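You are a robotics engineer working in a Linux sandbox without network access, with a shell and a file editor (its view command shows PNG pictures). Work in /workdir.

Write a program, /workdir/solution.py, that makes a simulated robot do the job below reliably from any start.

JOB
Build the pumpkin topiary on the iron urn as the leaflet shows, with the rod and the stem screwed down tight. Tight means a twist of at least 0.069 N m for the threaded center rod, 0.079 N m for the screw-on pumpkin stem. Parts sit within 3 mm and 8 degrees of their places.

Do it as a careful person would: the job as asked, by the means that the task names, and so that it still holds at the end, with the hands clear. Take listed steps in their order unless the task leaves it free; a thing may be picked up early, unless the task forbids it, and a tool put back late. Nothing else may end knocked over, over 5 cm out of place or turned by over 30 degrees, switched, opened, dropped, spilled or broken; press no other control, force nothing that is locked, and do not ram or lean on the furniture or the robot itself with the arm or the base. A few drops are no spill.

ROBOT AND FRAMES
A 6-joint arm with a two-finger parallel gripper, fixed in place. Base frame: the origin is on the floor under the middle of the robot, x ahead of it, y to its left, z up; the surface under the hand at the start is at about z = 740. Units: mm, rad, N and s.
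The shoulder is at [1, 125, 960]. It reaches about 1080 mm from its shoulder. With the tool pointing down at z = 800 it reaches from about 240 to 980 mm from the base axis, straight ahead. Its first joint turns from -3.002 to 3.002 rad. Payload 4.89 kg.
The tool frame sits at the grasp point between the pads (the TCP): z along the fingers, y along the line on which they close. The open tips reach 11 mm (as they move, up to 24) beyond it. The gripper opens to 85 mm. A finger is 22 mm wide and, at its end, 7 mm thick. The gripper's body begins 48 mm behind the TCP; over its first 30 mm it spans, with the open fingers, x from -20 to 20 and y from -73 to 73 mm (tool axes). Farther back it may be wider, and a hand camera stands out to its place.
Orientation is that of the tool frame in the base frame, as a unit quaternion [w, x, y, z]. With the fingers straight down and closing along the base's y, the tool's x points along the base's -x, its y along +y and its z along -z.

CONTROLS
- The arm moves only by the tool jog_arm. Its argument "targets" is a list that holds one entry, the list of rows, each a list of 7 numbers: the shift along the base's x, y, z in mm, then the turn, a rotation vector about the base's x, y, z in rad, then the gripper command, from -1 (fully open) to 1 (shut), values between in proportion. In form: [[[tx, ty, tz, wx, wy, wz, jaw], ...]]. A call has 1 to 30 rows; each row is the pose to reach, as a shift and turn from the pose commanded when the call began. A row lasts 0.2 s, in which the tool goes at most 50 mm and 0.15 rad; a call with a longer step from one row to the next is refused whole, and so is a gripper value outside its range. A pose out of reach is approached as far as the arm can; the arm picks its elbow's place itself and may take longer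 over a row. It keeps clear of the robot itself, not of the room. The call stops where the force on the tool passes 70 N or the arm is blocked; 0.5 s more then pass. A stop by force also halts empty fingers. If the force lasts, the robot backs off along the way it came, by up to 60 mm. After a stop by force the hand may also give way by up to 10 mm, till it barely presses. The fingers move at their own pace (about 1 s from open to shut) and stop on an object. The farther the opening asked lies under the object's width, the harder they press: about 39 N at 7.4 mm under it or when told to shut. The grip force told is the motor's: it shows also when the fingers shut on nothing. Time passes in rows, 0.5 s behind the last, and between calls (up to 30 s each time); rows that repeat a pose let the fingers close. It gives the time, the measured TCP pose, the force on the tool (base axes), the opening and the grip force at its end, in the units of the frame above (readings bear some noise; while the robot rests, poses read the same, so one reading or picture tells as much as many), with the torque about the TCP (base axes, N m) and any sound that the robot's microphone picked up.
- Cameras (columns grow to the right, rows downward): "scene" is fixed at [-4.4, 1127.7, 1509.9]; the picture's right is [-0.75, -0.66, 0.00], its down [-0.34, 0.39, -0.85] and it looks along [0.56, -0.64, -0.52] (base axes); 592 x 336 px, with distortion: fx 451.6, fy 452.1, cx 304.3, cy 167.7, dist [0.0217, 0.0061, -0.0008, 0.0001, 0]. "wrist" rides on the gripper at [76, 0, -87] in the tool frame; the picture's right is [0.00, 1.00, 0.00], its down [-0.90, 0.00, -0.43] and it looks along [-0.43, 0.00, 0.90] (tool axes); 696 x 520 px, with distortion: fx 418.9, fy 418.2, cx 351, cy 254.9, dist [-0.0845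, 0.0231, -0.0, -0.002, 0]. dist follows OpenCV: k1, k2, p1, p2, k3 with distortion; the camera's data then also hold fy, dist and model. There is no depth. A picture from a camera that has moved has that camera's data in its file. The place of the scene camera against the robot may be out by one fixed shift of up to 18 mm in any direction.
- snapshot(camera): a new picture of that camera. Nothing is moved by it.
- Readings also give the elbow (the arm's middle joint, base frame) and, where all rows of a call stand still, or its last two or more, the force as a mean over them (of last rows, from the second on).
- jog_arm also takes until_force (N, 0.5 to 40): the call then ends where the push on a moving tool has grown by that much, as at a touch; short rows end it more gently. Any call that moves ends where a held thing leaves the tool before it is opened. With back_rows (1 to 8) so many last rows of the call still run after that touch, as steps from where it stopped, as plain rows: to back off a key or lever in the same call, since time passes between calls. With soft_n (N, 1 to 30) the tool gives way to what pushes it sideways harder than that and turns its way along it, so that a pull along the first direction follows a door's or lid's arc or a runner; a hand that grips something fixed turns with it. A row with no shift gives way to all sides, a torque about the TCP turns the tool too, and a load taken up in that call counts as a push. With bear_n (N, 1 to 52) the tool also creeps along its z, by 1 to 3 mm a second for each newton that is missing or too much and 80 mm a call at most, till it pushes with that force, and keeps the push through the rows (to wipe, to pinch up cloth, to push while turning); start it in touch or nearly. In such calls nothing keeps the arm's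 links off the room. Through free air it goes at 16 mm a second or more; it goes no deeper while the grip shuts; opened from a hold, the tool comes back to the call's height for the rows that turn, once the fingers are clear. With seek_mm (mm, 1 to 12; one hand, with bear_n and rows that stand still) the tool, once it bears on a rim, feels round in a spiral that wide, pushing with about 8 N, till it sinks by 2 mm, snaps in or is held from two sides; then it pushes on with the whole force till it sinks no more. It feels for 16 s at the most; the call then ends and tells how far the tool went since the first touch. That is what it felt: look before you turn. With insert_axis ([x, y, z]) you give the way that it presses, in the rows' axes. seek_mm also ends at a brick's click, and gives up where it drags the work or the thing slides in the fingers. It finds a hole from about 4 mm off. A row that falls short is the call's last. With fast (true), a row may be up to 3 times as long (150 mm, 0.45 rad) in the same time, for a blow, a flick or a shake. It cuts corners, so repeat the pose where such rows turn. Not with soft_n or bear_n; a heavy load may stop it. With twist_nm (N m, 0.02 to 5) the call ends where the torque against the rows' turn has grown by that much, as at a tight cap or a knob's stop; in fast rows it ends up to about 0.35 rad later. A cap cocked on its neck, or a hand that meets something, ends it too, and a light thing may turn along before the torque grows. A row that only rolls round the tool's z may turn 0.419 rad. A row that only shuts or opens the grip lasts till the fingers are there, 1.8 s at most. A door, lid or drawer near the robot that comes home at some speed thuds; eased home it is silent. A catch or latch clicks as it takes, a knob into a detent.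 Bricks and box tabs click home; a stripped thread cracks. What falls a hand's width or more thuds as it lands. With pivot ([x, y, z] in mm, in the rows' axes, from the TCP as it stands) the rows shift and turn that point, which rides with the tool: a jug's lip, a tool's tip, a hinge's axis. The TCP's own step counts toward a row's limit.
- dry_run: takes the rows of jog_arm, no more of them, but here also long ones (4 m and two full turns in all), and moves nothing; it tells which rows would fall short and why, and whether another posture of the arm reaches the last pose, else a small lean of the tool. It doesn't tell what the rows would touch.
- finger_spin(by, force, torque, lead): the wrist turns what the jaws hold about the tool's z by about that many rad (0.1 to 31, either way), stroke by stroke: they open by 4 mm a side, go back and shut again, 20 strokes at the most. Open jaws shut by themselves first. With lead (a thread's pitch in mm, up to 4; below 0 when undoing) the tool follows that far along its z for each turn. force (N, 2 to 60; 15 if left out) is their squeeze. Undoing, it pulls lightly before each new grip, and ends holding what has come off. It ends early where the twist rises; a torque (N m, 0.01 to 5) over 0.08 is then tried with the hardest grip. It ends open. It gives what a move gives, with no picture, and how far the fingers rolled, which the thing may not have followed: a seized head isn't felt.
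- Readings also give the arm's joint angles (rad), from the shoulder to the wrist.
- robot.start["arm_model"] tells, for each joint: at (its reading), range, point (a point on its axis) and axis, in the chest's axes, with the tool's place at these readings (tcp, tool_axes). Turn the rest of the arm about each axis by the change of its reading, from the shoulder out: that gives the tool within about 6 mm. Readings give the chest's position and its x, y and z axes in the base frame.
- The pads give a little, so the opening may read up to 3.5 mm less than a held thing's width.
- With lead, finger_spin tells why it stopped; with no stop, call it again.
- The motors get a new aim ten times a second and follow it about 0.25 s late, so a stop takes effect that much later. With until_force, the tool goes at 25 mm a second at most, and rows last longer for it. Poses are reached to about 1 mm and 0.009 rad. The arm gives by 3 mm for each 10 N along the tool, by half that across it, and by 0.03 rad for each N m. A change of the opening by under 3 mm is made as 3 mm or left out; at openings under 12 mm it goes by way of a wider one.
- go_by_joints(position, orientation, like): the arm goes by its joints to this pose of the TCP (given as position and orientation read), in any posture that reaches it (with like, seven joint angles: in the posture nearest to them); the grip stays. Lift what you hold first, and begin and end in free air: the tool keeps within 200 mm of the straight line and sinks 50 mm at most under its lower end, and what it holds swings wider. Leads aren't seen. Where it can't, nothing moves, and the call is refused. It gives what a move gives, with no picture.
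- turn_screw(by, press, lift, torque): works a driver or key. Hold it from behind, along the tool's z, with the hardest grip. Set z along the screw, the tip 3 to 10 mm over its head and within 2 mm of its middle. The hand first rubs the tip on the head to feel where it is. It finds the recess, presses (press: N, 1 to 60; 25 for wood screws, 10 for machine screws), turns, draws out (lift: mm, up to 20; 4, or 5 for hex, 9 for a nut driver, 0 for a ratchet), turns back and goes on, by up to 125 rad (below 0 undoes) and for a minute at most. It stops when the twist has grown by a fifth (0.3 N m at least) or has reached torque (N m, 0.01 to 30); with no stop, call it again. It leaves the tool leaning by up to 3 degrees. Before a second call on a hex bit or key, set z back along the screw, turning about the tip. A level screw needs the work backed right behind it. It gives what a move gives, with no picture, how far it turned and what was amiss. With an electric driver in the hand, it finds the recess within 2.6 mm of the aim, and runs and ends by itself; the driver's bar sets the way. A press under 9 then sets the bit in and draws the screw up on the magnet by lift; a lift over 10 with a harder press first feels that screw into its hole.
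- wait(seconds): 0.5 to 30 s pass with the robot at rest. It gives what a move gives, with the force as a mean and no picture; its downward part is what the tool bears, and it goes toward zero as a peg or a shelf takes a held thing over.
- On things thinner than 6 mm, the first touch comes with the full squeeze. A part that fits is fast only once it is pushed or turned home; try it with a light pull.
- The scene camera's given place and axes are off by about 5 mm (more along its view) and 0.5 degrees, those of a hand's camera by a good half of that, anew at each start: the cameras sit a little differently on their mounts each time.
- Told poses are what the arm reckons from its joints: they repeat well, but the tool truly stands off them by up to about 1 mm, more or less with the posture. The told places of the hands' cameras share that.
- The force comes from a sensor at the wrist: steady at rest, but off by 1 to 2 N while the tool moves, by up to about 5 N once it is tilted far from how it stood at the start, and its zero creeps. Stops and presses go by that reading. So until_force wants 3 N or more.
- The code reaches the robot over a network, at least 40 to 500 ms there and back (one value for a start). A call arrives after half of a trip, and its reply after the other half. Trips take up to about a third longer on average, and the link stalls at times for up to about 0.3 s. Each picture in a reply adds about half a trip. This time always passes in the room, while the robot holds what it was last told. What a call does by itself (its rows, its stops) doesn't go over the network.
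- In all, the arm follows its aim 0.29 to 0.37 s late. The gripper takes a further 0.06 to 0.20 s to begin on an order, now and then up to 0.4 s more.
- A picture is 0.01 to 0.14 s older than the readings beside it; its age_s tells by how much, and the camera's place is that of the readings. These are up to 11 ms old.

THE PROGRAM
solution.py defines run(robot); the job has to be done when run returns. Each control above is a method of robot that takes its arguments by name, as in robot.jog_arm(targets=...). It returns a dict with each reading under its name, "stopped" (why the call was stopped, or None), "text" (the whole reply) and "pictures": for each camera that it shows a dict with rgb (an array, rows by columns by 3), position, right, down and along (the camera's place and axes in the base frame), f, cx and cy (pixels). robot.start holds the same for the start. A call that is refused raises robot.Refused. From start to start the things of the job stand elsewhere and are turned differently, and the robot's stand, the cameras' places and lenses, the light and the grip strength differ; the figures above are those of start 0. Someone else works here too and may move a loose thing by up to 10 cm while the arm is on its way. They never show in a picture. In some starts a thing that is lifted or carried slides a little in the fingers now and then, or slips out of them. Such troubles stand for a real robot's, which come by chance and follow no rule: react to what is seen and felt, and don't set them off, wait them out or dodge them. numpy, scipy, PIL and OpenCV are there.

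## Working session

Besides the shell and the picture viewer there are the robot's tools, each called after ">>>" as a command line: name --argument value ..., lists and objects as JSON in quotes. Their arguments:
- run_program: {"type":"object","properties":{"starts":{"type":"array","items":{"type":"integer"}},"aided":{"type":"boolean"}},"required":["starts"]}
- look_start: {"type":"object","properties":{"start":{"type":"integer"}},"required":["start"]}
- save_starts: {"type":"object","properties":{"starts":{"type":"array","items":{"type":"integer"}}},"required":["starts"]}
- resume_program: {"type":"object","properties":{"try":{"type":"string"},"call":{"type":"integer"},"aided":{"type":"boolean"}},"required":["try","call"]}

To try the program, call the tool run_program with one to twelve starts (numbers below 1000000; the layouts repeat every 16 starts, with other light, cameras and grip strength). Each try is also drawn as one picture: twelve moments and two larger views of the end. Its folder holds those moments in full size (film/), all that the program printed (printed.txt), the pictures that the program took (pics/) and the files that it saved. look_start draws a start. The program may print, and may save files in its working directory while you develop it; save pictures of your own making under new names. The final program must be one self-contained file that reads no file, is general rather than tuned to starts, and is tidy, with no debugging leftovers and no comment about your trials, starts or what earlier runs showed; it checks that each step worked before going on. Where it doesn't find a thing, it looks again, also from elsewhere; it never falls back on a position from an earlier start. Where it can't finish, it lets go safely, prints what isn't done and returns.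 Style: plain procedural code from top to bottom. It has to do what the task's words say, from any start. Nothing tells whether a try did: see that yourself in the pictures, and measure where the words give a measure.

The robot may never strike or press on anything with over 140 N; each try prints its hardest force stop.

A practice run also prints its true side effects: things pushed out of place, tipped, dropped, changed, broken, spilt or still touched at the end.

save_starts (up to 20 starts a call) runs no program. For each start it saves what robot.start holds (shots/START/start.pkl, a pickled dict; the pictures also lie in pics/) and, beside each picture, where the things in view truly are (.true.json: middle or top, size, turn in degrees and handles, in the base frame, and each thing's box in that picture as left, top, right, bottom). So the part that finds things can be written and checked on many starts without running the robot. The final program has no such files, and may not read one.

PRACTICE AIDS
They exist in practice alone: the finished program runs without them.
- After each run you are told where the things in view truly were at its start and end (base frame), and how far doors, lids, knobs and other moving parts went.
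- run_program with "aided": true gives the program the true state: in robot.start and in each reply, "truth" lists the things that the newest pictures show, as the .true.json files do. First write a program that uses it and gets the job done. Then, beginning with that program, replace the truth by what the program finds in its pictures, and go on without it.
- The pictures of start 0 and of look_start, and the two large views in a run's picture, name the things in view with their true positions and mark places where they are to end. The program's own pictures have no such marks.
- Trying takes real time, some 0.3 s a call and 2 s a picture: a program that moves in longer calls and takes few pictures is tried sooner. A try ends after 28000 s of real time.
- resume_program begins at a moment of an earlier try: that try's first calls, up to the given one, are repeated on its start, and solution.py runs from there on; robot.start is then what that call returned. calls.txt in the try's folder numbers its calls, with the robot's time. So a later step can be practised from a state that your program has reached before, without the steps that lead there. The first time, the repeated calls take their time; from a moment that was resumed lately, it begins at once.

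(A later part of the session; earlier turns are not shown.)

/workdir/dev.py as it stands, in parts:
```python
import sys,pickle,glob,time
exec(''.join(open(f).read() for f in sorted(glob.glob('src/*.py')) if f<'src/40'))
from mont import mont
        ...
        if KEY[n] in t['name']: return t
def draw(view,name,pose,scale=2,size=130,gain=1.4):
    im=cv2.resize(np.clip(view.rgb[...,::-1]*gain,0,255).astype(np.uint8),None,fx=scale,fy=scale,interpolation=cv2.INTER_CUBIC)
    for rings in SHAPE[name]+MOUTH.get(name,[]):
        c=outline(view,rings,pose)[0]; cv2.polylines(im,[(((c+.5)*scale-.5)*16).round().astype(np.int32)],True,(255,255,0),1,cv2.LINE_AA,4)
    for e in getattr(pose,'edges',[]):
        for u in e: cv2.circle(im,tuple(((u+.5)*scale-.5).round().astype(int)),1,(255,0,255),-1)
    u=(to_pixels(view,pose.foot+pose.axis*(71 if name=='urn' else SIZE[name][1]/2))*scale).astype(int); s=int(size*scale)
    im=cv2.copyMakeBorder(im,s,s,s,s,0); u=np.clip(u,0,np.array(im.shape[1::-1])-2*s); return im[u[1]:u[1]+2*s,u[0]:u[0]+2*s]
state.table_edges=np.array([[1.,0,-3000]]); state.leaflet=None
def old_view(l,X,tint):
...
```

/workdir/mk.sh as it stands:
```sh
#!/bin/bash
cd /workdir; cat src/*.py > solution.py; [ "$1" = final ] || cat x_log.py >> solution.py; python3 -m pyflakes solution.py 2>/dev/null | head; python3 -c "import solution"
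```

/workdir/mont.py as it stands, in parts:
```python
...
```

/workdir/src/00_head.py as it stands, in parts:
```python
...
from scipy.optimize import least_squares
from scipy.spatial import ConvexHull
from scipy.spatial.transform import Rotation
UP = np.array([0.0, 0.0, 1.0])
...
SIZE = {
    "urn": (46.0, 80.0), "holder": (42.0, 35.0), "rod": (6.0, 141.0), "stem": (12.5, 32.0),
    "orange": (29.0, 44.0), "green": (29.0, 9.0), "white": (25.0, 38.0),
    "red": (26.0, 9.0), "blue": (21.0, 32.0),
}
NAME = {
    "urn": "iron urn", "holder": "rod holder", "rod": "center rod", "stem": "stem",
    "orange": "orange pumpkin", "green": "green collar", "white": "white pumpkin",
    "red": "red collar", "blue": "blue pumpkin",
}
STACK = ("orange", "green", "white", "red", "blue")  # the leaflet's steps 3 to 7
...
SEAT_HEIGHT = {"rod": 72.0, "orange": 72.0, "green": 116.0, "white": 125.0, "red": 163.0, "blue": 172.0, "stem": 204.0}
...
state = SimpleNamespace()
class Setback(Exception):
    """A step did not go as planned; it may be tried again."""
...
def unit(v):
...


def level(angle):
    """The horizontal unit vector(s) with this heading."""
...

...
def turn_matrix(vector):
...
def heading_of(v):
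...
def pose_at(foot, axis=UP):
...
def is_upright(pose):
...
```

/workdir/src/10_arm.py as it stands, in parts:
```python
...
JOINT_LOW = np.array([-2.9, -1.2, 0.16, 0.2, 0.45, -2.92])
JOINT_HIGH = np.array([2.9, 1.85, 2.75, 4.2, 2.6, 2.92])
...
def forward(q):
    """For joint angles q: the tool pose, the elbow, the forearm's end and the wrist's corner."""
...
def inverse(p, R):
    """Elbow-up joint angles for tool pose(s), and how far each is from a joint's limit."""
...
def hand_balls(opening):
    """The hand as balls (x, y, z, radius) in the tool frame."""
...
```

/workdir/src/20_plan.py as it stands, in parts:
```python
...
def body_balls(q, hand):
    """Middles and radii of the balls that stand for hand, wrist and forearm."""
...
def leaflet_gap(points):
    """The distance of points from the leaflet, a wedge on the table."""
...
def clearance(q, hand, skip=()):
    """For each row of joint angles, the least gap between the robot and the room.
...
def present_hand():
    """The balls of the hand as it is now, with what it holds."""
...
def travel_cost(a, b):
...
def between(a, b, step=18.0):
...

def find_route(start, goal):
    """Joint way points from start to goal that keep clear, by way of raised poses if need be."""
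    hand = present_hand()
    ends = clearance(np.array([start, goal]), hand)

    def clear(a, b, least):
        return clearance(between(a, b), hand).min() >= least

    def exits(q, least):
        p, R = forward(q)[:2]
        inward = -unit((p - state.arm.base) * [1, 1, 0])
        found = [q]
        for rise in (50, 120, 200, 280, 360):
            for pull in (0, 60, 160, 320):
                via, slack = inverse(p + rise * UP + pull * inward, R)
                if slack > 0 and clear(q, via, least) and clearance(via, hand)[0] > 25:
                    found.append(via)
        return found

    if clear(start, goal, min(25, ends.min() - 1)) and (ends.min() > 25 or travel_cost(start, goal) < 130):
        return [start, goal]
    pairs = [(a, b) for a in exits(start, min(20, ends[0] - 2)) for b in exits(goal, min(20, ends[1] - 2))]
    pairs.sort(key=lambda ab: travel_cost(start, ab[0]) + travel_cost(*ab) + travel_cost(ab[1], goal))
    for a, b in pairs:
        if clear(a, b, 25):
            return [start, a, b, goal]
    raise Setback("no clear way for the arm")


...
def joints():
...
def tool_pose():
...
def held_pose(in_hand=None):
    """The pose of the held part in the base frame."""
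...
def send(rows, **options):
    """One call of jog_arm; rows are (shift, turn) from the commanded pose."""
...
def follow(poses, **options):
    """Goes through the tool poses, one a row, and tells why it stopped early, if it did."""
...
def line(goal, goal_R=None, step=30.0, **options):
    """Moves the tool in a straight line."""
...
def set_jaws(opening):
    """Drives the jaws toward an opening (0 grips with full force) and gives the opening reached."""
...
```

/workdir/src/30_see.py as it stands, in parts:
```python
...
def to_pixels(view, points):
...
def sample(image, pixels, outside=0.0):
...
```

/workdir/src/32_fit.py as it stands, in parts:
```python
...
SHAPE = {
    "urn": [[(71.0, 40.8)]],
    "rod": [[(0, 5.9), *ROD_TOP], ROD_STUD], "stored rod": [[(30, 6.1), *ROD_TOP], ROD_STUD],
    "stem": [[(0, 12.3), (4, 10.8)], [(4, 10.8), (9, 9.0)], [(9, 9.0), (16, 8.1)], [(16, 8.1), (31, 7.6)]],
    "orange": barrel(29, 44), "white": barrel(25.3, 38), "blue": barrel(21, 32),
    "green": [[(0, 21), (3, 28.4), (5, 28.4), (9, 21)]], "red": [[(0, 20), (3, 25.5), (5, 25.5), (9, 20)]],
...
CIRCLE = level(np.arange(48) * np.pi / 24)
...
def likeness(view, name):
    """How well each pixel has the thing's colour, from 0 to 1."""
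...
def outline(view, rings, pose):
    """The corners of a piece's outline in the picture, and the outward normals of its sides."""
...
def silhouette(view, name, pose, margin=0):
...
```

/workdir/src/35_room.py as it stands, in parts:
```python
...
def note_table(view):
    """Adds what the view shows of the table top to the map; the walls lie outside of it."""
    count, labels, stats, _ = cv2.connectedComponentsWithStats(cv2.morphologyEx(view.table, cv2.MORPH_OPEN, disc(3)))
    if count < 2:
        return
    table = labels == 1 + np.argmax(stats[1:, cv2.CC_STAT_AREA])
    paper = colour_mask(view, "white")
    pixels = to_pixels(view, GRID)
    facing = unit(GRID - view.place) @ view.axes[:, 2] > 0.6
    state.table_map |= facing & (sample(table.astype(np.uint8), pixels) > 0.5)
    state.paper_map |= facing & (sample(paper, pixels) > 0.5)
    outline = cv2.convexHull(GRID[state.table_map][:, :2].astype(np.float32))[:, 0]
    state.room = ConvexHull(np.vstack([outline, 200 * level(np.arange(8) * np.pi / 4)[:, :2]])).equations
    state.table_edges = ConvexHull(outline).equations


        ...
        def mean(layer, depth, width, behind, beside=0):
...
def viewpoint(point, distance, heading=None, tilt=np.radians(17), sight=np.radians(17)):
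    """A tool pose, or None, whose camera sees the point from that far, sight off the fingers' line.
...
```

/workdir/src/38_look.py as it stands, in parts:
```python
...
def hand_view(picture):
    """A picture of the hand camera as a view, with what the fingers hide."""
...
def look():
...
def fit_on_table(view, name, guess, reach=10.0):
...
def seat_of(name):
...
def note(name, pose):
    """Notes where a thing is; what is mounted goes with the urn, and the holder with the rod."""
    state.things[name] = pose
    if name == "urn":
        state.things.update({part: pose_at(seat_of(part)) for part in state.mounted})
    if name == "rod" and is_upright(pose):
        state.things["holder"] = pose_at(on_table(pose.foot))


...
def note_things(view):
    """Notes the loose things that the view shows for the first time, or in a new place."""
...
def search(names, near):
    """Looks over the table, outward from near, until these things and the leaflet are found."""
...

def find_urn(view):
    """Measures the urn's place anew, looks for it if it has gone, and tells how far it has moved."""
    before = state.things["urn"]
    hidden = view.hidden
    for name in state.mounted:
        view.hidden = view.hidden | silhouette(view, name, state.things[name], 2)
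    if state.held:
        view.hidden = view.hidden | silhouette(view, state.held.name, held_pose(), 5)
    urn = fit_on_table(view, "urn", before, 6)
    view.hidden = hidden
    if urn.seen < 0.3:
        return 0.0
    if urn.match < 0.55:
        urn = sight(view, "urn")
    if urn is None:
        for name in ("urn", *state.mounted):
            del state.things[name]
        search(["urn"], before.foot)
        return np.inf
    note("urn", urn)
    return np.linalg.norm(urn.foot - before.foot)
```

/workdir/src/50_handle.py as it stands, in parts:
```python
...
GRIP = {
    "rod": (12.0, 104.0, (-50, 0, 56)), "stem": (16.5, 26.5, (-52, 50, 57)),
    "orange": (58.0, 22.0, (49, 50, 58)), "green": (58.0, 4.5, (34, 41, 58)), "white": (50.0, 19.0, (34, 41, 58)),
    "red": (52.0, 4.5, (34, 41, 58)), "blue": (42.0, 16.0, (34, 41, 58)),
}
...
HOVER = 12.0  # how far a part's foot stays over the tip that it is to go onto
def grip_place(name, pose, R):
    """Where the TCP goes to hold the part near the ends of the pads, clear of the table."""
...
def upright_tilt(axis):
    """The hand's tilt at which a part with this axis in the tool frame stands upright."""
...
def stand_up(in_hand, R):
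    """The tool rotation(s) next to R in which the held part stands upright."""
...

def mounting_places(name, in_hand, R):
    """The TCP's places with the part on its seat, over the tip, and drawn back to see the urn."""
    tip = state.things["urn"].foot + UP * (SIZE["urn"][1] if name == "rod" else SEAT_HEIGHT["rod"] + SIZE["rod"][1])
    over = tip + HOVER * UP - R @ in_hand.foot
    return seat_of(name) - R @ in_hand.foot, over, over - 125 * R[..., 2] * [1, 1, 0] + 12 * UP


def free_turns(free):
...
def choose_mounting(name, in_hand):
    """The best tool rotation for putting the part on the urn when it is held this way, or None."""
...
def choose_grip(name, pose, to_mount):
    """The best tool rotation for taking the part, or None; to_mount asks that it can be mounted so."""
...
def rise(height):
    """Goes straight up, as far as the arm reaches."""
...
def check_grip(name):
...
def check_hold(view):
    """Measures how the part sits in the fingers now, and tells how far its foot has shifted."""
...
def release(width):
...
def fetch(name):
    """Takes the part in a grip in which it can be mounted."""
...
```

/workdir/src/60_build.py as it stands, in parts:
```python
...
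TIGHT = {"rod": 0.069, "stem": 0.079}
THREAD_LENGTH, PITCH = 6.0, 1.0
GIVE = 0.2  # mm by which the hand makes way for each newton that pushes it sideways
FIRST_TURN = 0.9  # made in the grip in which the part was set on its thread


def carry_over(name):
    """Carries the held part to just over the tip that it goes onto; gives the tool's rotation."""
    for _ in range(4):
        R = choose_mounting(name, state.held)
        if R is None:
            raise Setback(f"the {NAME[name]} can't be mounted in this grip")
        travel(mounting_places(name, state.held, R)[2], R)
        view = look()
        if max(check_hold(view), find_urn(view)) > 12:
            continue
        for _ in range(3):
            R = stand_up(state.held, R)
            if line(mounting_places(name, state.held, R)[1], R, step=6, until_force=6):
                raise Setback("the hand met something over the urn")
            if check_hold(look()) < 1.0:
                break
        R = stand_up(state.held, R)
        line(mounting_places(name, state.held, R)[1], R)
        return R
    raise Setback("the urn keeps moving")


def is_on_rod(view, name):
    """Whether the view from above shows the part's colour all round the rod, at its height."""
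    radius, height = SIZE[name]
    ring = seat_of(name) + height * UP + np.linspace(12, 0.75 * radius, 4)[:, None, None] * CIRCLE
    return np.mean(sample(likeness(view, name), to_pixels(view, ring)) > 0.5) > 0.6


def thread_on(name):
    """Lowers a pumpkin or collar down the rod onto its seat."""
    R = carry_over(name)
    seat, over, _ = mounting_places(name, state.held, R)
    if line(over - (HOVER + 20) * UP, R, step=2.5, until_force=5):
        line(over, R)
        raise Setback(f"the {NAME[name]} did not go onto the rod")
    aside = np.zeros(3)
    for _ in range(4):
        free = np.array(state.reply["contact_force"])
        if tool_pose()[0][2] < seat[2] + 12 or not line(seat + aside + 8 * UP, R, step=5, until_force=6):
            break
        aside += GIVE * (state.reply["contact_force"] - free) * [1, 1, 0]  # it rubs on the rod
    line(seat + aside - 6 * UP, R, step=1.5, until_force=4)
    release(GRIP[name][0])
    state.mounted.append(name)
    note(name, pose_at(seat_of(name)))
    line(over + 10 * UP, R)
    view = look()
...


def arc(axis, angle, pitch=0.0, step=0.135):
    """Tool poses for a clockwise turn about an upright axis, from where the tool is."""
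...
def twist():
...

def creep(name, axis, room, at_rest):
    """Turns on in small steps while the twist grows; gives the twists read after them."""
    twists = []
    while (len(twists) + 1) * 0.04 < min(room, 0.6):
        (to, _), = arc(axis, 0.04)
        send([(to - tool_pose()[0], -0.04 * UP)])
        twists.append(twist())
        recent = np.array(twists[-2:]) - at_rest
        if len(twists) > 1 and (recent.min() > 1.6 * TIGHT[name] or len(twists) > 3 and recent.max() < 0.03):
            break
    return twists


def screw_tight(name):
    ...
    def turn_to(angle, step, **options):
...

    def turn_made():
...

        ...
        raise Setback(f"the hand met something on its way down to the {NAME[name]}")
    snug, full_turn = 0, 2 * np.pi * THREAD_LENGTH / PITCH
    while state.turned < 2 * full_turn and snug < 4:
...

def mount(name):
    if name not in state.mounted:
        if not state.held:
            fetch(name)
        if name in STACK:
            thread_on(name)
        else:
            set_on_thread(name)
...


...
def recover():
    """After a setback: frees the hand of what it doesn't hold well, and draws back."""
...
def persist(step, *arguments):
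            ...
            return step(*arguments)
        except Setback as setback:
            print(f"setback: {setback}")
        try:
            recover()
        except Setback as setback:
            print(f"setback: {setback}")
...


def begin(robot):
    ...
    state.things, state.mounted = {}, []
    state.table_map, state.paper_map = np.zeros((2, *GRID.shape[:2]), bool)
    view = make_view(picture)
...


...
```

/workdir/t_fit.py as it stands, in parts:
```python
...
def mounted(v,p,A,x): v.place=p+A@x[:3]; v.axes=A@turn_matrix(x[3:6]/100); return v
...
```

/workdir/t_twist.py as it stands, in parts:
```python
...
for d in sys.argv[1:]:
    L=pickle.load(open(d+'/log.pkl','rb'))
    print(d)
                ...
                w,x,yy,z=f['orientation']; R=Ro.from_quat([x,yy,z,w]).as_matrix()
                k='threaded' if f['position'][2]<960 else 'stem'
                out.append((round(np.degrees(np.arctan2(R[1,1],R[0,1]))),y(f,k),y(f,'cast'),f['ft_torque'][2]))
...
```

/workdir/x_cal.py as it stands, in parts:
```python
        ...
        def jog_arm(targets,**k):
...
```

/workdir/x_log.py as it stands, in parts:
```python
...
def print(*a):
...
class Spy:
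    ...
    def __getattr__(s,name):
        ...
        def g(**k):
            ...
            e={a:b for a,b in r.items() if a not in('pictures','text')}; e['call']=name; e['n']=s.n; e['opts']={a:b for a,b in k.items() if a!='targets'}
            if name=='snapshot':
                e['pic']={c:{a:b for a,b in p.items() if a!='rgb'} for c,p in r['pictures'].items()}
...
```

```bash
cd /workdir && cat > dev2.py <<'E'
import sys,pickle,glob,time,json
exec(''.join(open(f).read() for f in sorted(glob.glob('src/*.py'))))
from mont import mont
from PIL import Image
np.set_printoptions(precision=2,suppress=True,linewidth=200)
NS=SimpleNamespace
src=open('dev.py').read(); exec(src[src.index('KEY='):src.index('state.table_edges=')]); exec(src[src.rindex('def draw'):])
def load(d):
    global L,D,SN
    D='runs/'+d; L=pickle.load(open(D+'/log.pkl','rb')); SN=[e for e in L if e['call']=='snapshot']; return L
def at(n):
    """state as at the last snapshot up to call n, readings of call n"""
    e=[e for e in SN if e['n']<=n][-1]; vars(state).update(pickle.loads(e['state']))
    r=[x for x in L if x['n']<=n and 'position' in x]; state.reply=r[-1] if r else e['reply']; return e
def pic(n):
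    e=L[n-1]; (c,p),=e['pic'].items(); f=sorted(glob.glob(D+'/pics/*.png'))
    f=[x for x in f if not x.split('/')[-1].startswith('000')]
    return dict(p,rgb=np.array(Image.open(f[SN.index(e)]).convert('RGB')))
def view_at(n):
    at(n); return hand_view(pic(n))
E
ls runs/019_start1/pics runs/019_start7/pics | head -40; cat > t1.py <<'E'
exec(open('dev2.py').read())
load('019_start1'); at(5)
print(state.reply['position'],joints(),state.leaflet); print(state.room)
print(clearance(joints(),present_hand()))
m,r=body_balls(joints()[None],present_hand()); ins=-(m[...,:2]@state.room[:,:2].T+state.room[:,2]).max(-1)-r-10; print(ins.min(),m[0,ins.argmin()]); print((leaflet_gap(m)-r).min())
E
python3 t1.py
```

```text
runs/019_start1/pics:
000_scene.json
000_scene.png
000_wrist.json
000_wrist.png
001_scene.json
001_scene.png
006_scene.json
006_scene.png
011_scene.json
011_scene.png
016_scene.json
016_scene.png
021_scene.json
021_scene.png
026_scene.json
026_scene.png
031_scene.json
031_scene.png
036_scene.json
036_scene.png

runs/019_start7/pics:
000_scene.json
000_scene.png
000_wrist.json
000_wrist.png
001_scene.json
001_scene.png
005_wrist.json
005_wrist.png
008_wrist.json
008_wrist.png
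010_wrist.json
010_wrist.png
014_wrist.json
014_wrist.png
016_wrist.json
016_wrist.png
020_wrist.json
[175.9, 588.3, 1080.7] [1.15 0.23 1.48 1.7  1.57 1.15] None
[[   -0.92    -0.38  -184.78]
 [    0.95    -0.32 -1130.51]
 [   -0.      -1.    -235.  ]
 [    0.01    -1.    -243.26]
 [   -0.92     0.38  -184.78]
 [   -0.78     0.63  -198.84]
 [   -0.11    -0.99  -198.74]
 [   -0.38    -0.92  -184.78]
 [    1.       0.   -1130.  ]
 [    1.      -0.01 -1122.34]
 [    0.89     0.45 -1314.81]
 [    0.81     0.59 -1315.43]
 [   -0.32     0.95  -559.72]
 [   -0.17     0.99  -631.39]
 [   -0.17     0.99  -630.7 ]
 [   -0.17     0.98  -629.68]
 [   -0.17     0.99  -630.42]]
[-126.51]
-126.50644815682836 [  95.26  587.9  1177.92]
60.468460799005015
```

View /workdir/shots/1/pics/000_scene.png

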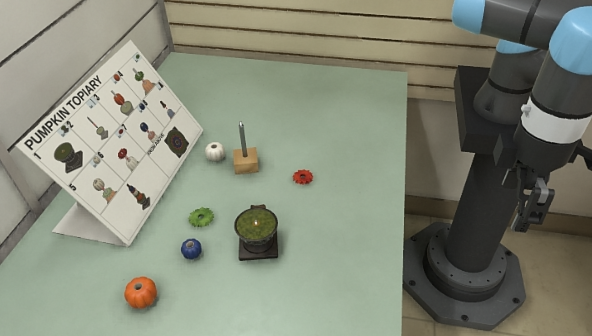

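```bash
cd /workdir && cat > t1.py <<'E'
exec(open('dev2.py').read())
def why(q,hand):
    m,r=body_balls(np.atleast_2d(q),hand); ins=-(m[...,:2]@state.room[:,:2].T+state.room[:,2]).max(-1)-r-10
    return 'all %.0f room %.0f leaflet %.0f table %.0f'%(clearance(q,hand).min(),ins.min(),(leaflet_gap(m)-r).min(),(m[...,2]-740-r).min())
load('019_start2'); at(101); state.things['rod']=pose_at(seat_of('rod')); state.mounted=['rod']; state.held=None
state.things['holder']=pose_at([673,-466,740.])
R=choose_grip('orange',state.things['orange'],True); print(R)
if R is None: R=choose_grip('orange',state.things['orange'],False)
p=grip_place('orange',state.things['orange'],R)+60*UP; q,s=inverse(p,R); print(p,R,q,s,joints())
h=hand_balls(80); print(why(q,h),why(joints(),h))
for rise_ in (50,120,200,280):
  for pull in (0,60,160,320):
    via,sl=inverse(p+rise_*UP-pull*unit((p-state.arm.base)*[1,1,0]),R); print(rise_,pull,round(sl,2),why(via,h),'|',why(between(q,via),h),'|',why(between(via,joints()),h))
E
python3 t1.py
```

```text
[[ 0.27 -0.87  0.42]
 [-0.47 -0.5  -0.73]
 [ 0.84  0.   -0.54]]
[ 915.71 -158.72  825.5 ] [[ 0.27 -0.87  0.42]
 [-0.47 -0.5  -0.73]
 [ 0.84  0.   -0.54]] [-0.16  1.11  1.2   3.07  2.28 -2.55] 0.318488284269804 [-0.64  0.6   1.22  1.82  1.57 -0.4 ]
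all 24 room 24 leaflet 135 table 70 all 33 room 317 leaflet 234 table 219
50 0 0.32 all 24 room 24 leaflet 157 table 120 | all 24 room 24 leaflet 135 table 70 | all 24 room 24 leaflet 127 table 118
50 60 0.32 all 20 room 20 leaflet 203 table 120 | all 20 room 20 leaflet 135 table 70 | all 20 room 20 leaflet 153 table 115
50 160 0.31 all 12 room 12 leaflet 281 table 120 | all 12 room 12 leaflet 135 table 70 | all 12 room 12 leaflet 182 table 106
50 320 0.3 all -1 room -1 leaflet 406 table 120 | all -1 room -1 leaflet 135 table 70 | all -1 room -1 leaflet 208 table 88
120 0 0.32 all 24 room 24 leaflet 188 table 190 | all 24 room 24 leaflet 135 table 70 | all 24 room 24 leaflet 151 table 167
120 60 0.32 all 20 room 20 leaflet 234 table 190 | all 20 room 20 leaflet 135 table 70 | all 20 room 20 leaflet 174 table 163
120 160 0.31 all 12 room 12 leaflet 312 table 190 | all 12 room 12 leaflet 135 table 70 | all 12 room 12 leaflet 201 table 156
120 320 0.3 all -1 room -1 leaflet 436 table 190 | all -1 room -1 leaflet 135 table 70 | all -1 room -1 leaflet 225 table 147
200 0 0.32 all 24 room 24 leaflet 223 table 270 | all 24 room 24 leaflet 135 table 70 | all 24 room 24 leaflet 174 table 204
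200 60 0.32 all 20 room 20 leaflet 269 table 270 | all 20 room 20 leaflet 135 table 70 | all 20 room 20 leaflet 195 table 201
200 160 0.31 all 12 room 12 leaflet 347 table 270 | all 12 room 12 leaflet 135 table 70 | all 12 room 12 leaflet 218 table 199
200 320 0.3 all -1 room -1 leaflet 472 table 270 | all -1 room -1 leaflet 135 table 70 | all -1 room -1 leaflet 234 table 202
280 0 0.32 all 24 room 24 leaflet 258 table 350 | all 24 room 24 leaflet 135 table 70 | all 24 room 24 leaflet 191 table 219
280 60 0.32 all 20 room 20 leaflet 304 table 350 | all 20 room 20 leaflet 135 table 70 | all 20 room 20 leaflet 210 table 219
280 160 0.31 all 12 room 12 leaflet 382 table 350 | all 12 room 12 leaflet 135 table 70 | all 12 room 12 leaflet 229 table 219
280 320 0.3 all -1 room -1 leaflet 507 table 350 | all -1 room -1 leaflet 135 table 70 | all -1 room -1 leaflet 234 table 219
```

```bash
cd /workdir && cat > ed.py <<'E'
def sub(f,a,b):
    f='src/'+f if not f.startswith('x_') else f
    s=open(f).read(); assert s.count(a)==1,(f,a,s.count(a)); open(f,'w').write(s.replace(a,b))
def repl(f,name,new):
    """replace top-level def name by new text"""
    import re
    f='src/'+f; s=open(f).read()
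    m=re.search(r'^def %s\(.*?(?=^\S|\Z)'%name,s[:],re.S|re.M)
    i=s.index('def %s('%name) if s.startswith('def %s('%name) else s.index('\ndef %s('%name)+1
    m=re.search(r'\n\n\n(?=\S)',s[i:]); j=i+m.start() if m else len(s.rstrip('\n'))
    open(f,'w').write(s[:i]+new.strip('\n')+s[j:] if new.strip() else s[:i]+s[j:].lstrip('\n'))
E
python3 - <<'E'
from ed import *
repl('20_plan.py','find_route','''
def way_points(q):
    """Joint angles of poses above this one, also drawn in toward the robot and less tilted."""
    p, R = forward(q)[:2]
    inward = -unit((p - state.arm.base) * [1, 1, 0])
    upright = turn_matrix(np.cross(R[:, 2], -UP)) @ R
    places = np.array([p + rise * UP + pull * inward for rise in (0, 50, 120, 200, 280, 360) for pull in (0, 60, 160, 320)])
    found = [inverse(places, np.broadcast_to(turned, (len(places), 3, 3))) for turned in (R, upright)]
    return np.vstack([angles[slack > 0] for angles, slack in found])


def find_route(start, goal):
    """The shortest chain of way points from start to goal that keeps clear.

    Near its ends the way may be as tight as they are. If there is none, more way points are
    drawn at random and less room will do.
    """
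    hand = present_hand()
    ends = np.array([start, goal])
    end_gaps = clearance(ends, hand)

    def is_clear(a, b):
        path = between(a, b)
        needed = end_gaps - 2 + 0.15 * np.maximum(travel_cost(path[:, None], ends) - 50, 0)
        return (clearance(path, hand) >= np.minimum(needed.min(1), margin)).all()

    nodes = np.vstack([way_points(start), way_points(goal)])
    for margin in (25, 15, 8):
        usable = np.vstack([ends, nodes[clearance(nodes, hand) > margin]])
        cost = travel_cost(usable[:, None], usable) + 20
        for _ in range(500):
            before = dijkstra(cost, indices=0, return_predecessors=True)[1]
            if before[1] < 0:
                break
            route = [1]
            while route[0]:
                route.insert(0, before[route[0]])
            blocked = next((step for step in zip(route, route[1:]) if not is_clear(*usable[list(step)])), None)
            if blocked is None:
                return usable[route]
            cost[blocked] = cost[blocked[::-1]] = np.inf
        drawn = np.repeat(ends, 40, 0) + state.random.normal(0, [0.15, 0.2, 0.3, 0.4, 0.4, 0.6], (80, 6))
        nodes = np.vstack([nodes, np.clip(drawn, JOINT_LOW, JOINT_HIGH)])
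    raise Setback("no clear way for the arm")
''')
sub('00_head.py','from scipy.spatial import','from scipy.sparse.csgraph import dijkstra\nfrom scipy.spatial import')
sub('35_room.py','''np.vstack([outline, 200 * level(np.arange(8) * np.pi / 4)[:, :2]])''','''np.vstack([outline, state.start_room])''')
sub('60_build.py','''    state.table_map,''','''    state.random = np.random.default_rng(0)
    middles, radii = body_balls(joints()[None], present_hand())
    state.start_room = np.vstack([200 * CIRCLE, *(middles[0] + np.multiply.outer(CIRCLE[::6], radii + 20).swapaxes(1, 2))])[:, :2]
    state.table_map,''')
sub('38_look.py','''    if name == "rod" and is_upright(pose):''','''    if name == "rod" and is_upright(pose) and name not in state.mounted:''')
E
cat > t1.py <<'E'
exec(open('dev2.py').read())
state.random=np.random.default_rng(0)
def why(q,hand):
    m,r=body_balls(np.atleast_2d(q),hand); ins=-(m[...,:2]@state.room[:,:2].T+state.room[:,2]).max(-1)-r-10
    return 'all %.0f room %.0f leaflet %.0f table %.0f'%(clearance(q,hand).min(),ins.min(),(leaflet_gap(m)-r).min(),(m[...,2]-740-r).min())
def show(q):
    t=time.time(); r=find_route(joints(),q); print('%.2fs'%(time.time()-t)); 
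    for x in r: print('  ',x,forward(x)[0],why(x,present_hand()))
load('019_start2'); at(101); state.things['rod']=pose_at(seat_of('rod')); state.mounted=['rod']; state.held=None
state.things['holder']=pose_at([673,-466,740.])
R=choose_grip('orange',state.things['orange'],True)
p=grip_place('orange',state.things['orange'],R)+60*UP; show(inverse(p,R)[0])
load('019_start7'); at(117); state.things['holder']=pose_at([803,190,740.]); del state.things['orange']
state.held=NS(name='orange',foot=np.array([-19.78,0,19.39]),axis=np.array([.83,0,-.55]))
R=choose_mounting('orange',state.held); p=mounting_places('orange',state.held,R)[2]; show(inverse(p,R)[0])
E
python3 t1.py; cat > t_dist.py <<'E'
import pickle,numpy as np,sys
for d in sys.argv[1:]:
    try: L=pickle.load(open(d+'/log.pkl','rb'))
    except Exception: continue
    last={}
    for e in L:
        for t in e.get('truth') or []:
            c=np.array(t['centre']); 
            if t['name'] in last and 'position' in e:
                c0,n0=last[t['name']]
                if np.linalg.norm(c-c0)>8 and c[2]<830 and abs(c[2]-c0[2])<3 and np.linalg.norm(c-e['position'])>60: print(d,'moved',t['name'],c0,c,'calls',n0,e['n'],'tcp',e['position'])
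            if 'position' in e: last[t['name']]=(c,e['n'])
        if 'left the tool' in (e.get('stopped') or ''): print(d,'slip',e['n'],e['position'],e['opening'])
E
python3 t_dist.py runs/019_start*
```

```text
0.01s
   [-0.64  0.6   1.22  1.82  1.57 -0.4 ] [ 718.81 -321.42  972.74] all 6 room 317 leaflet 240 table 208
   [-0.16  1.11  1.2   3.07  2.28 -2.55] [ 915.71 -158.72  825.5 ] all 20 room 24 leaflet 132 table 64
0.01s
   [-0.01  0.95  1.3   2.24  0.58  1.56] [810.83 333.17 824.92] all 26 room 186 leaflet 169 table 58
   [-0.25  0.79  0.91  0.84  1.    0.44] [ 709.21  107.12 1004.2 ] all 18 room 18 leaflet 331 table 237
runs/019_start3 moved cast iron urn [511. 432. 780.] [467. 475. 780.] calls 4 6 tcp [506.1, 442.1, 882.4]
runs/019_start3 moved cast iron urn [467. 475. 780.] [459. 484. 780.] calls 6 8 tcp [461.5, 485.9, 882.2]
runs/019_start3 slip 215 [551.8, 197.2, 846.8] 0.0
runs/019_start6 moved red leaf collar [743. 499. 744.] [791. 447. 745.] calls 201 203 tcp [738.9, 498.7, 816.4]
runs/019_start6 moved red leaf collar [791. 447. 745.] [806. 431. 744.] calls 203 204 tcp [738.9, 498.4, 764.6]
runs/019_start6 slip 289 [816.7, 211.1, 847.5] 0.0
```

```bash
cd /workdir && sed -n '/\[19[0-9]\]/,/\[23[0-9]\]/p' runs/019_start6/printed.txt | cut -c1-200 | head -30; cat mont.py; cat > t1.py <<'E'
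exec(open('dev2.py').read())
ims=[]
for d in ('019_start8','019_start5'):
  load(d)
  for i,e in enumerate(SN):
    if 'carry_over' in e['stack'] and 'carry_over' not in SN[i-1]['stack'] and len(ims)<16:
        v=view_at(e['n']); im=np.clip(v.rgb[...,::-1]*1.3,0,255).astype(np.uint8)
        cv2.polylines(im,[outline(v,SHAPE['urn'][0],state.things['urn'])[0].round().astype(np.int32)],True,(255,255,0),1)
        ims.append(cv2.resize(im,None,fx=.5,fy=.5,interpolation=cv2.INTER_AREA))
ims+= [ims[0]*0]*(16-len(ims))
cv2.imwrite('v/a.png',np.vstack([np.hstack(ims[i:i+4]) for i in range(0,16,4)]))
E
python3 t1.py
```

```text
  [190] t421 check_hold ((0.4), ([-1.35, -0.08,  0.91]), ([ 0.66, -0.  , -0.75]), 'err [ 0.91  0.43 -1.54] tilt 0')
  [191] t422 carry_over ('white', 'h70 t41')
      [194] t432 stopped in row 9: TOUCH [730.1, 344.8, 890.1] F [-1.4, 3.3, 0.3] T -0.08
     foot over seat [-0.03  0.36 -1.55]
  [197] t435 find_urn ((0.2), ([731.9 , 349.33, 740.  ]), 'err [ 0.9  -0.67  0.  ] tilt 0')
  [197] t435 mount ('white', (38.19761635363161), '==========')
  [205] take raised Setback('the red collar is not between the pads')
  [205] mount raised Setback('the red collar is not between the pads')
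setback: the red collar is not between the pads
  [211] t463 take ('red', False, 'h0 t35', 73.6, None)
  [218] t476 take ('red', True, 'h-70 t46', 51.2, (([-13.88,  -0.  ,  19.94]), ([ 0.72,  0.  , -0.69])))
  [220] t478 check_hold ((1.7), ([0.37, 0.12, 1.66]), ([ 0.72, -0.  , -0.7 ]), 'err [ 0.71 -0.61 -0.39] tilt 1')
  [220] t478 find_urn (0.0, ([731.9 , 349.33, 740.  ]), 'err [ 0.9  -0.67  0.  ] tilt 0')
  [222] t483 check_hold ((0.7), ([-0.11,  0.12,  1.22]), ([ 0.72, -0.  , -0.7 ]), 'err [ 0.7  -0.02 -0.36] tilt 0')
  [223] t484 carry_over ('red', 'h-75 t46')
      [226] t492 stopped in row 8: TOUCH [730.5, 354.9, 927.1] F [-0.2, 0.1, 0.4] T -0.03
     foot over seat [-0.19  0.18 -0.65]
  [229] t495 find_urn ((1.1), ([730.82, 349.34, 740.  ]), 'err [-0.18 -0.66  0.  ] tilt 0')
  [229] t495 mount ('red', (38.19761635363161), '==========')
  [236] t507 take ('blue', True, 'h-75 t41', 41.6, (([-12.52,  -0.  ,  23.84]), ([ 0.66, -0.  , -0.75])))
import sys,cv2,numpy as np,glob
def mont(out,files,cols=2,scale=1.0,rot=False,crop=None,gain=1.0):
    ims=[]
    for f in files:
        a=cv2.imread(f) if isinstance(f,str) else f
        if crop: a=a[crop[1]:crop[3],crop[0]:crop[2]]
        if rot: a=a[::-1,::-1]
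        a=np.clip(a.astype(float)*gain,0,255).astype(np.uint8)
        a=cv2.resize(a,None,fx=scale,fy=scale,interpolation=cv2.INTER_CUBIC if scale>1 else cv2.INTER_AREA)
        if isinstance(f,str): cv2.putText(a,f.split('/')[-1][:-4],(3,14),0,0.45,(0,255,255),1)
        ims.append(a)
    h=max(i.shape[0] for i in ims);w=max(i.shape[1] for i in ims)
    ims=[cv2.copyMakeBorder(i,0,h-i.shape[0],0,w-i.shape[1],0) for i in ims]
    while len(ims)%cols: ims.append(np.zeros_like(ims[0]))
    cv2.imwrite(out,np.vstack([np.hstack(ims[i:i+cols]) for i in range(0,len(ims),cols)]))
```

View /workdir/v/a.png

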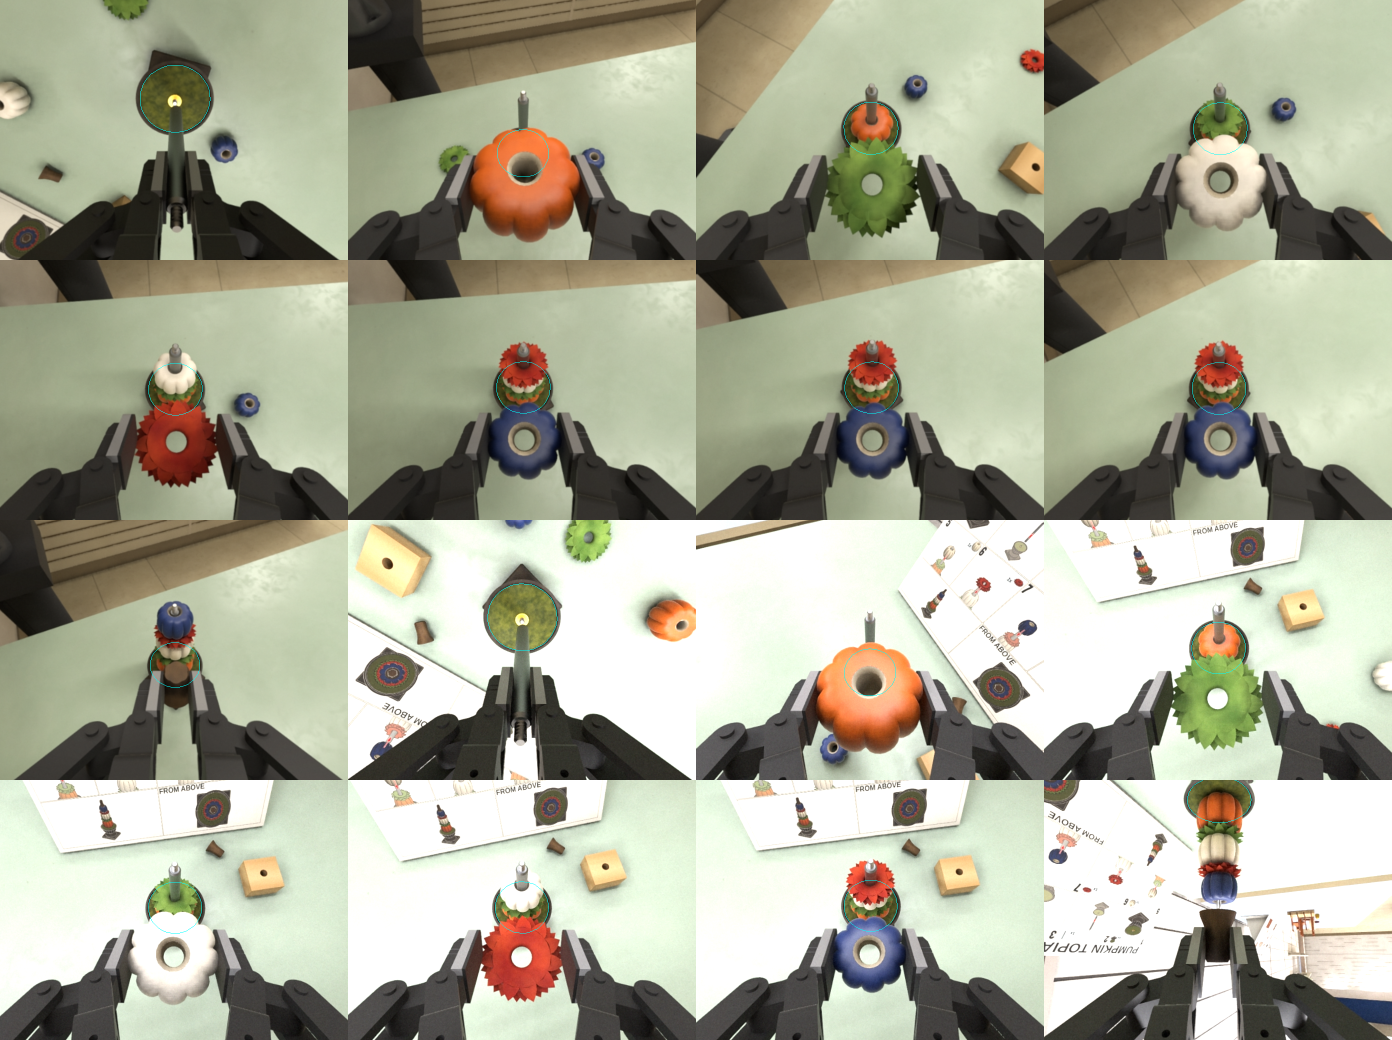

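```bash
cd /workdir && cat > solution.py <<'E'
import numpy as np
def run(robot):
    for nm,f in (('w.5',lambda:robot.wait(seconds=.5)),('w2',lambda:robot.wait(seconds=2)),('rows1',lambda:robot.jog_arm(targets=[[[0,0,0,0,0,0,-1]]])),('rows6',lambda:robot.jog_arm(targets=[[[0,0,0,0,0,0,-1]]*6]))):
        r=[f() for _ in range(12)]
        print(nm,np.std([x['ft_torque'] for x in r],0).round(4),np.std([x['contact_force'] for x in r],0).round(3),[x['ft_torque'][2] for x in r])
    print(r[-1]['text'])
E
```

```text
(no output)
```

>>> resume_program --try "019_start1" --call 2 --aided true

```text
start 1: the program ran to its end; ended at 99 s after 48 calls; force stops 0; side effects: none; picture: runs/020_start1/film.png
truly, at the start (base frame, mm): cast iron urn middle [624.0, 531.0, 780.0], turned 105.0 degrees; large orange stacking pumpkin middle [817.0, 699.0, 762.0], turned -25.0 degrees; green leaf collar middle [774.0, 480.0, 744.0], turned 58.0 degrees; medium white stacking pumpkin middle [809.0, 269.0, 759.0], turned -163.0 degrees; red leaf collar middle [565.0, 308.0, 744.0], turned -50.0 degrees; small blue stacking pumpkin middle [759.0, 578.0, 756.0], turned -75.0 degrees; threaded center rod middle [720.0, 287.0, 815.0], turned -71.0 degrees; screw-on pumpkin stem middle [648.0, 437.0, 750.0], turned -147.0 degrees
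truly, at the end (base frame, mm): cast iron urn middle [624.0, 531.0, 780.0], turned 105.0 degrees; large orange stacking pumpkin middle [817.0, 699.0, 762.0], turned -25.0 degrees; green leaf collar middle [774.0, 480.0, 744.0], turned 58.0 degrees; medium white stacking pumpkin middle [809.0, 269.0, 759.0], turned -163.0 degrees; red leaf collar middle [565.0, 308.0, 744.0], turned -50.0 degrees; small blue stacking pumpkin middle [759.0, 578.0, 756.0], turned -75.0 degrees; threaded center rod middle [720.0, 287.0, 815.0], turned -71.0 degrees; screw-on pumpkin stem middle [648.0, 437.0, 750.0], turned -147.0 degrees
w.5 [0.0231 0.0122 0.0043] [0.104 0.136 0.09 ] [0.0, 0.01, 0.0, 0.0, 0.0, 0.0, 0.0, 0.0, 0.0, 0.01, 0.0, 0.01]
w2 [0.018  0.0111 0.0047] [0.072 0.128 0.092] [0.0, 0.01, 0.0, 0.0, 0.01, 0.01, 0.01, 0.01, 0.01, 0.01, 0.0, 0.01]
rows1 [0.0141 0.0155 0.0049] [0.104 0.095 0.092] [0.0, 0.01, 0.0, 0.01, 0.01, 0.01, 0.01, 0.01, 0.01, 0.0, 0.0, 0.0]
rows6 [0.0134 0.0111 0.0049] [0.076 0.125 0.128] [0.01, 0.01, 0.0, 0.0, 0.01, 0.0, 0.01, 0.01, 0.0, 0.0, 0.01, 0.01]
t: 98.4
position: [175.8, 588.5, 1020.8]
orientation: [0.0, 0.001, 1.0, 0.001]
contact_force: [0.0, 0.4, 0.3]
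mean force: [-0.02, 0.32, 0.25]
ft_torque: [-0.05, 0.01, 0.01]
opening: 85.3
finger_force: 0.1
joint angles: [1.15, 0.257, 0.0, 1.595, 1.852, 1.571, 1.152]
elbow: [97.2, 100.9, 1370.9]
joints allow a turn about the tool's z of: [1.92, -4.189]
chest position: [-0.0, 0.1, 960.0]
chest axes: [[1.0, 0.0, 0.0], [0.0, 1.0, 0.0], [0.0, 0.0, 1.0]]
```

```bash
cd /workdir && python3 - <<'E'
from ed import *
sub('20_plan.py','''end_gaps - 2 + 0.15 * np.maximum(travel_cost(path[:, None], ends) - 50, 0)''','''end_gaps - 1.5 + 0.15 * travel_cost(path[:, None], ends)''')
sub('20_plan.py','(25, 15, 8)','(25, 15, 4)')
repl('20_plan.py','travel','''
def poses_along(a, b):
    """Tool poses, one a row, on the straight way between two sets of joint angles."""
    path = between(a, b, 5.0)
    p, R = forward(path)[:2]
    steps = np.maximum(np.linalg.norm(np.diff(p, axis=0), axis=1) / 42,
                       Rotation.from_matrix(R[1:] @ R[:-1].transpose(0, 2, 1)).magnitude() / 0.13)
    done = np.concatenate([[0], np.cumsum(steps)])
    marks = np.linspace(0, done[-1], 2 + int(done[-1]))[1:]
    return list(zip(*forward(np.column_stack([np.interp(marks, done, angles) for angles in path.T]))[:2]))


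def travel(goal, goal_R):
    """Moves the tool to a pose by a clear route, halting at its corners."""
    q, slack = inverse(goal, goal_R)
    if slack < -0.03:
        raise Setback("the pose is out of reach")
    route = find_route(joints(), q)
    legs = [poses_along(a, b) for a, b in zip(route, route[1:])]
    stopped = follow([pose for leg in legs for pose in leg + leg[-1:]][:-2] + [(goal, goal_R)])
    if stopped:
        raise Setback(f"stopped on the way ({stopped})")
''')
# urn views
repl('38_look.py','find_urn','''
def find_urn(view):
    """Measures the urn's place anew, looks for it if it has gone, and tells how far it has moved."""
    before = state.things["urn"]
    hidden = view.hidden
    for name in state.mounted:
        view.hidden = view.hidden | silhouette(view, name, state.things[name], 2)
    if state.held:
        view.hidden = view.hidden | silhouette(view, state.held.name, held_pose(), 5)
    urn = fit_on_table(view, "urn", before, 6)
    view.hidden = hidden
    if urn.seen < 0.3:
        return 0.0
    if urn.match < 0.55:
        for name in ("urn", *state.mounted):
            del state.things[name]
        note_things(view)
        search(["urn"], before.foot)
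        return np.inf
    moved = np.linalg.norm(urn.foot - before.foot)
    note("urn", urn if moved > 2.5 else pose_at((urn.foot + before.foot) / 2))
    return moved


def look_at_urn(heading=None, tilt=np.radians(20)):
    """A view of the urn from above, past what the hand holds, once the urn stands still in it."""
    for _ in range(4):
        pose = viewpoint(seat_of("rod"), 330 if state.mounted else 290, heading, tilt, np.radians(9))
        if pose is None:
            raise Setback("no view of the urn")
        travel(*pose)
        view = look()
        if find_urn(view) < 8:
            return view
    raise Setback("the urn keeps moving")
''')
repl('50_handle.py','mounting_places','''
def mounting_places(name, in_hand, R):
    """The TCP's places with the part on its seat, over the tip, and higher still."""
    tip = state.things["urn"].foot + UP * (SIZE["urn"][1] if name == "rod" else SEAT_HEIGHT["rod"] + SIZE["rod"][1])
    over = tip + HOVER * UP - R @ in_hand.foot
    return seat_of(name) - R @ in_hand.foot, over, over + 20 * UP
''')
repl('60_build.py','carry_over','''
def carry_over(name):
    """Carries the held part to just over the tip that it goes onto; gives the tool's rotation."""
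    def mounting():
        R = choose_mounting(name, state.held)
        if R is None:
            raise Setback(f"the {NAME[name]} can't be mounted in this grip")
        return R

    tilt = np.clip(upright_tilt(state.held.axis), -0.3, 0.55)
    check_hold(look_at_urn(heading_of(np.cross(mounting()[:, 1], -UP)), tilt))
    R = mounting()
    travel(mounting_places(name, state.held, R)[2], R)
    for count in range(4):
        shift = check_hold(look())
        R = stand_up(state.held, R)
        if line(mounting_places(name, state.held, R)[1], R, step=4, until_force=6):
            raise Setback("the hand met something over the urn")
        if shift < 1.2:
            break
    return R
''')
repl('60_build.py','thread_on','''
def sink_to(z, R, step):
    """Lowers the tool, going on from where it has been pushed aside; False if it stays stuck."""
    for _ in range(5):
        p = tool_pose()[0]
        if p[2] < z + 2 or not line(p + (z - p[2]) * UP, R, step=step, until_force=5):
            return True
        check_grip(state.held.name)
    return False


def note_if_on_rod(view, name):
    """Notes the part as mounted if the view from above shows its colour all round the rod."""
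    radius, height = SIZE[name]
    ring = seat_of(name) + height * UP + np.linspace(12, 0.75 * radius, 4)[:, None, None] * CIRCLE
    if np.mean(sample(likeness(view, name), to_pixels(view, ring)) > 0.5) > 0.6:
        state.mounted.append(name)
        note(name, pose_at(seat_of(name)))


def thread_on(name):
    """Lowers a pumpkin or collar down the rod onto its seat."""
    R = carry_over(name)
    seat, over, above = mounting_places(name, state.held, R)
    if not (sink_to(over[2] - HOVER - 20, R, 2.5) and sink_to(seat[2] + 9, R, 5)
            and line(tool_pose()[0] - 17 * UP, R, step=1.5, until_force=4)):
        line(tool_pose()[0] * [1, 1, 0] + above[2] * UP, R, step=5, until_force=8)
        raise Setback(f"the {NAME[name]} did not go down the rod onto its seat")
    release(GRIP[name][0])
    line(above, R)
    view = look()
    note_if_on_rod(view, name)
    if name not in state.mounted:
        raise Setback(f"the {NAME[name]} is not on the rod")
    find_urn(view)
''')
repl('60_build.py','is_on_rod','')
sub('60_build.py','GIVE = 0.2  # mm by which the hand makes way for each newton that pushes it sideways\n','')
repl('60_build.py','creep','''
def creep(name, axis, room, at_rest):
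    """Turns on in small steps while there is a twist and it is short of the aim; gives the twist."""
    twists = [0.0] * 3
    for count in range(int(min(room, 0.9) / CREEP_STEP)):
        (to, _), = arc(axis, CREEP_STEP)
        send([(to - tool_pose()[0], -CREEP_STEP * UP)])
        twists.append(twist() - at_rest)
        recent = np.mean(twists[-3:])
        if recent > TIGHT[name] + SPARE_TWIST or (count > 2 and recent < FREE_TWIST):
            break
    return np.mean(twists[-3:])
''')
sub('60_build.py','THREAD_LENGTH, PITCH = 6.0, 1.0\n','''SPARE_TWIST = 0.045  # aimed for on top of that
FREE_TWIST = 0.04  # a thread that still runs takes less
CREEP_STEP = 0.04
THREAD_LENGTH, PITCH = 6.0, 1.0
''')
s=open('src/60_build.py').read()
i=s.index('    snug, full_turn = 0'); j=s.index('def mount(name)')
s=s[:i]+'''    snug, twists, full_turn = False, [], 2 * np.pi * THREAD_LENGTH / PITCH
    while state.turned < 2 * full_turn and len(twists) < 4 and max(twists, default=0) < TIGHT[name] + SPARE_TWIST:
        if turn_made() > sweep - 0.45:
            turn_to(0, 0.135)
        at_rest, begun = twist(), turn_made()
        set_jaws(0)
        check_grip(name)
        if snug:
            reached = creep(name, axis, sweep - begun, at_rest)
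            snug = reached > FREE_TWIST
            twists = twists + [reached] if snug else []
        else:
            near_end = state.turned + sweep - begun > full_turn - 1.5
            snug = bool(turn_to(sweep, 0.09 if near_end else 0.135, twist_nm=0.06))
        state.turned += turn_made() - begun
        set_jaws(width)
    rise(60)
    if max(twists, default=0) < TIGHT[name] + SPARE_TWIST / 3:
        raise Setback(f"the {NAME[name]} does not get tight")
    if state.turned < 0.6 * full_turn:
        raise Setback(f"the {NAME[name]} jams before it is down")


'''+s[j:]
open('src/60_build.py','w').write(s)
sub('60_build.py','''def mount(name):
    if name not in state.mounted:
        if not state.held:
            fetch(name)
''','''def mount(name):
    if name in STACK and name not in state.things and not state.held:  # lost: it may have slid down the rod
        note_if_on_rod(look_at_urn(tilt=np.radians(9)), name)
    if name not in state.mounted:
        if not state.held:
            fetch(name)
''')
sub('60_build.py','''    note(name, pose_at(seat_of(name)))
    rise(45)''','''    note(name, pose_at(seat_of(name)))
    rise(55)''')
sub('60_build.py','''        except Setback as setback:
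            print(f"setback: {setback}")
        try:
            recover()
        except Setback as setback:''','''        except (Setback, state.robot.Refused) as setback:
            print(f"setback: {setback}")
        try:
            recover()
        except (Setback, state.robot.Refused) as setback:''')
E
./mk.sh
```

```text
(no output)
```

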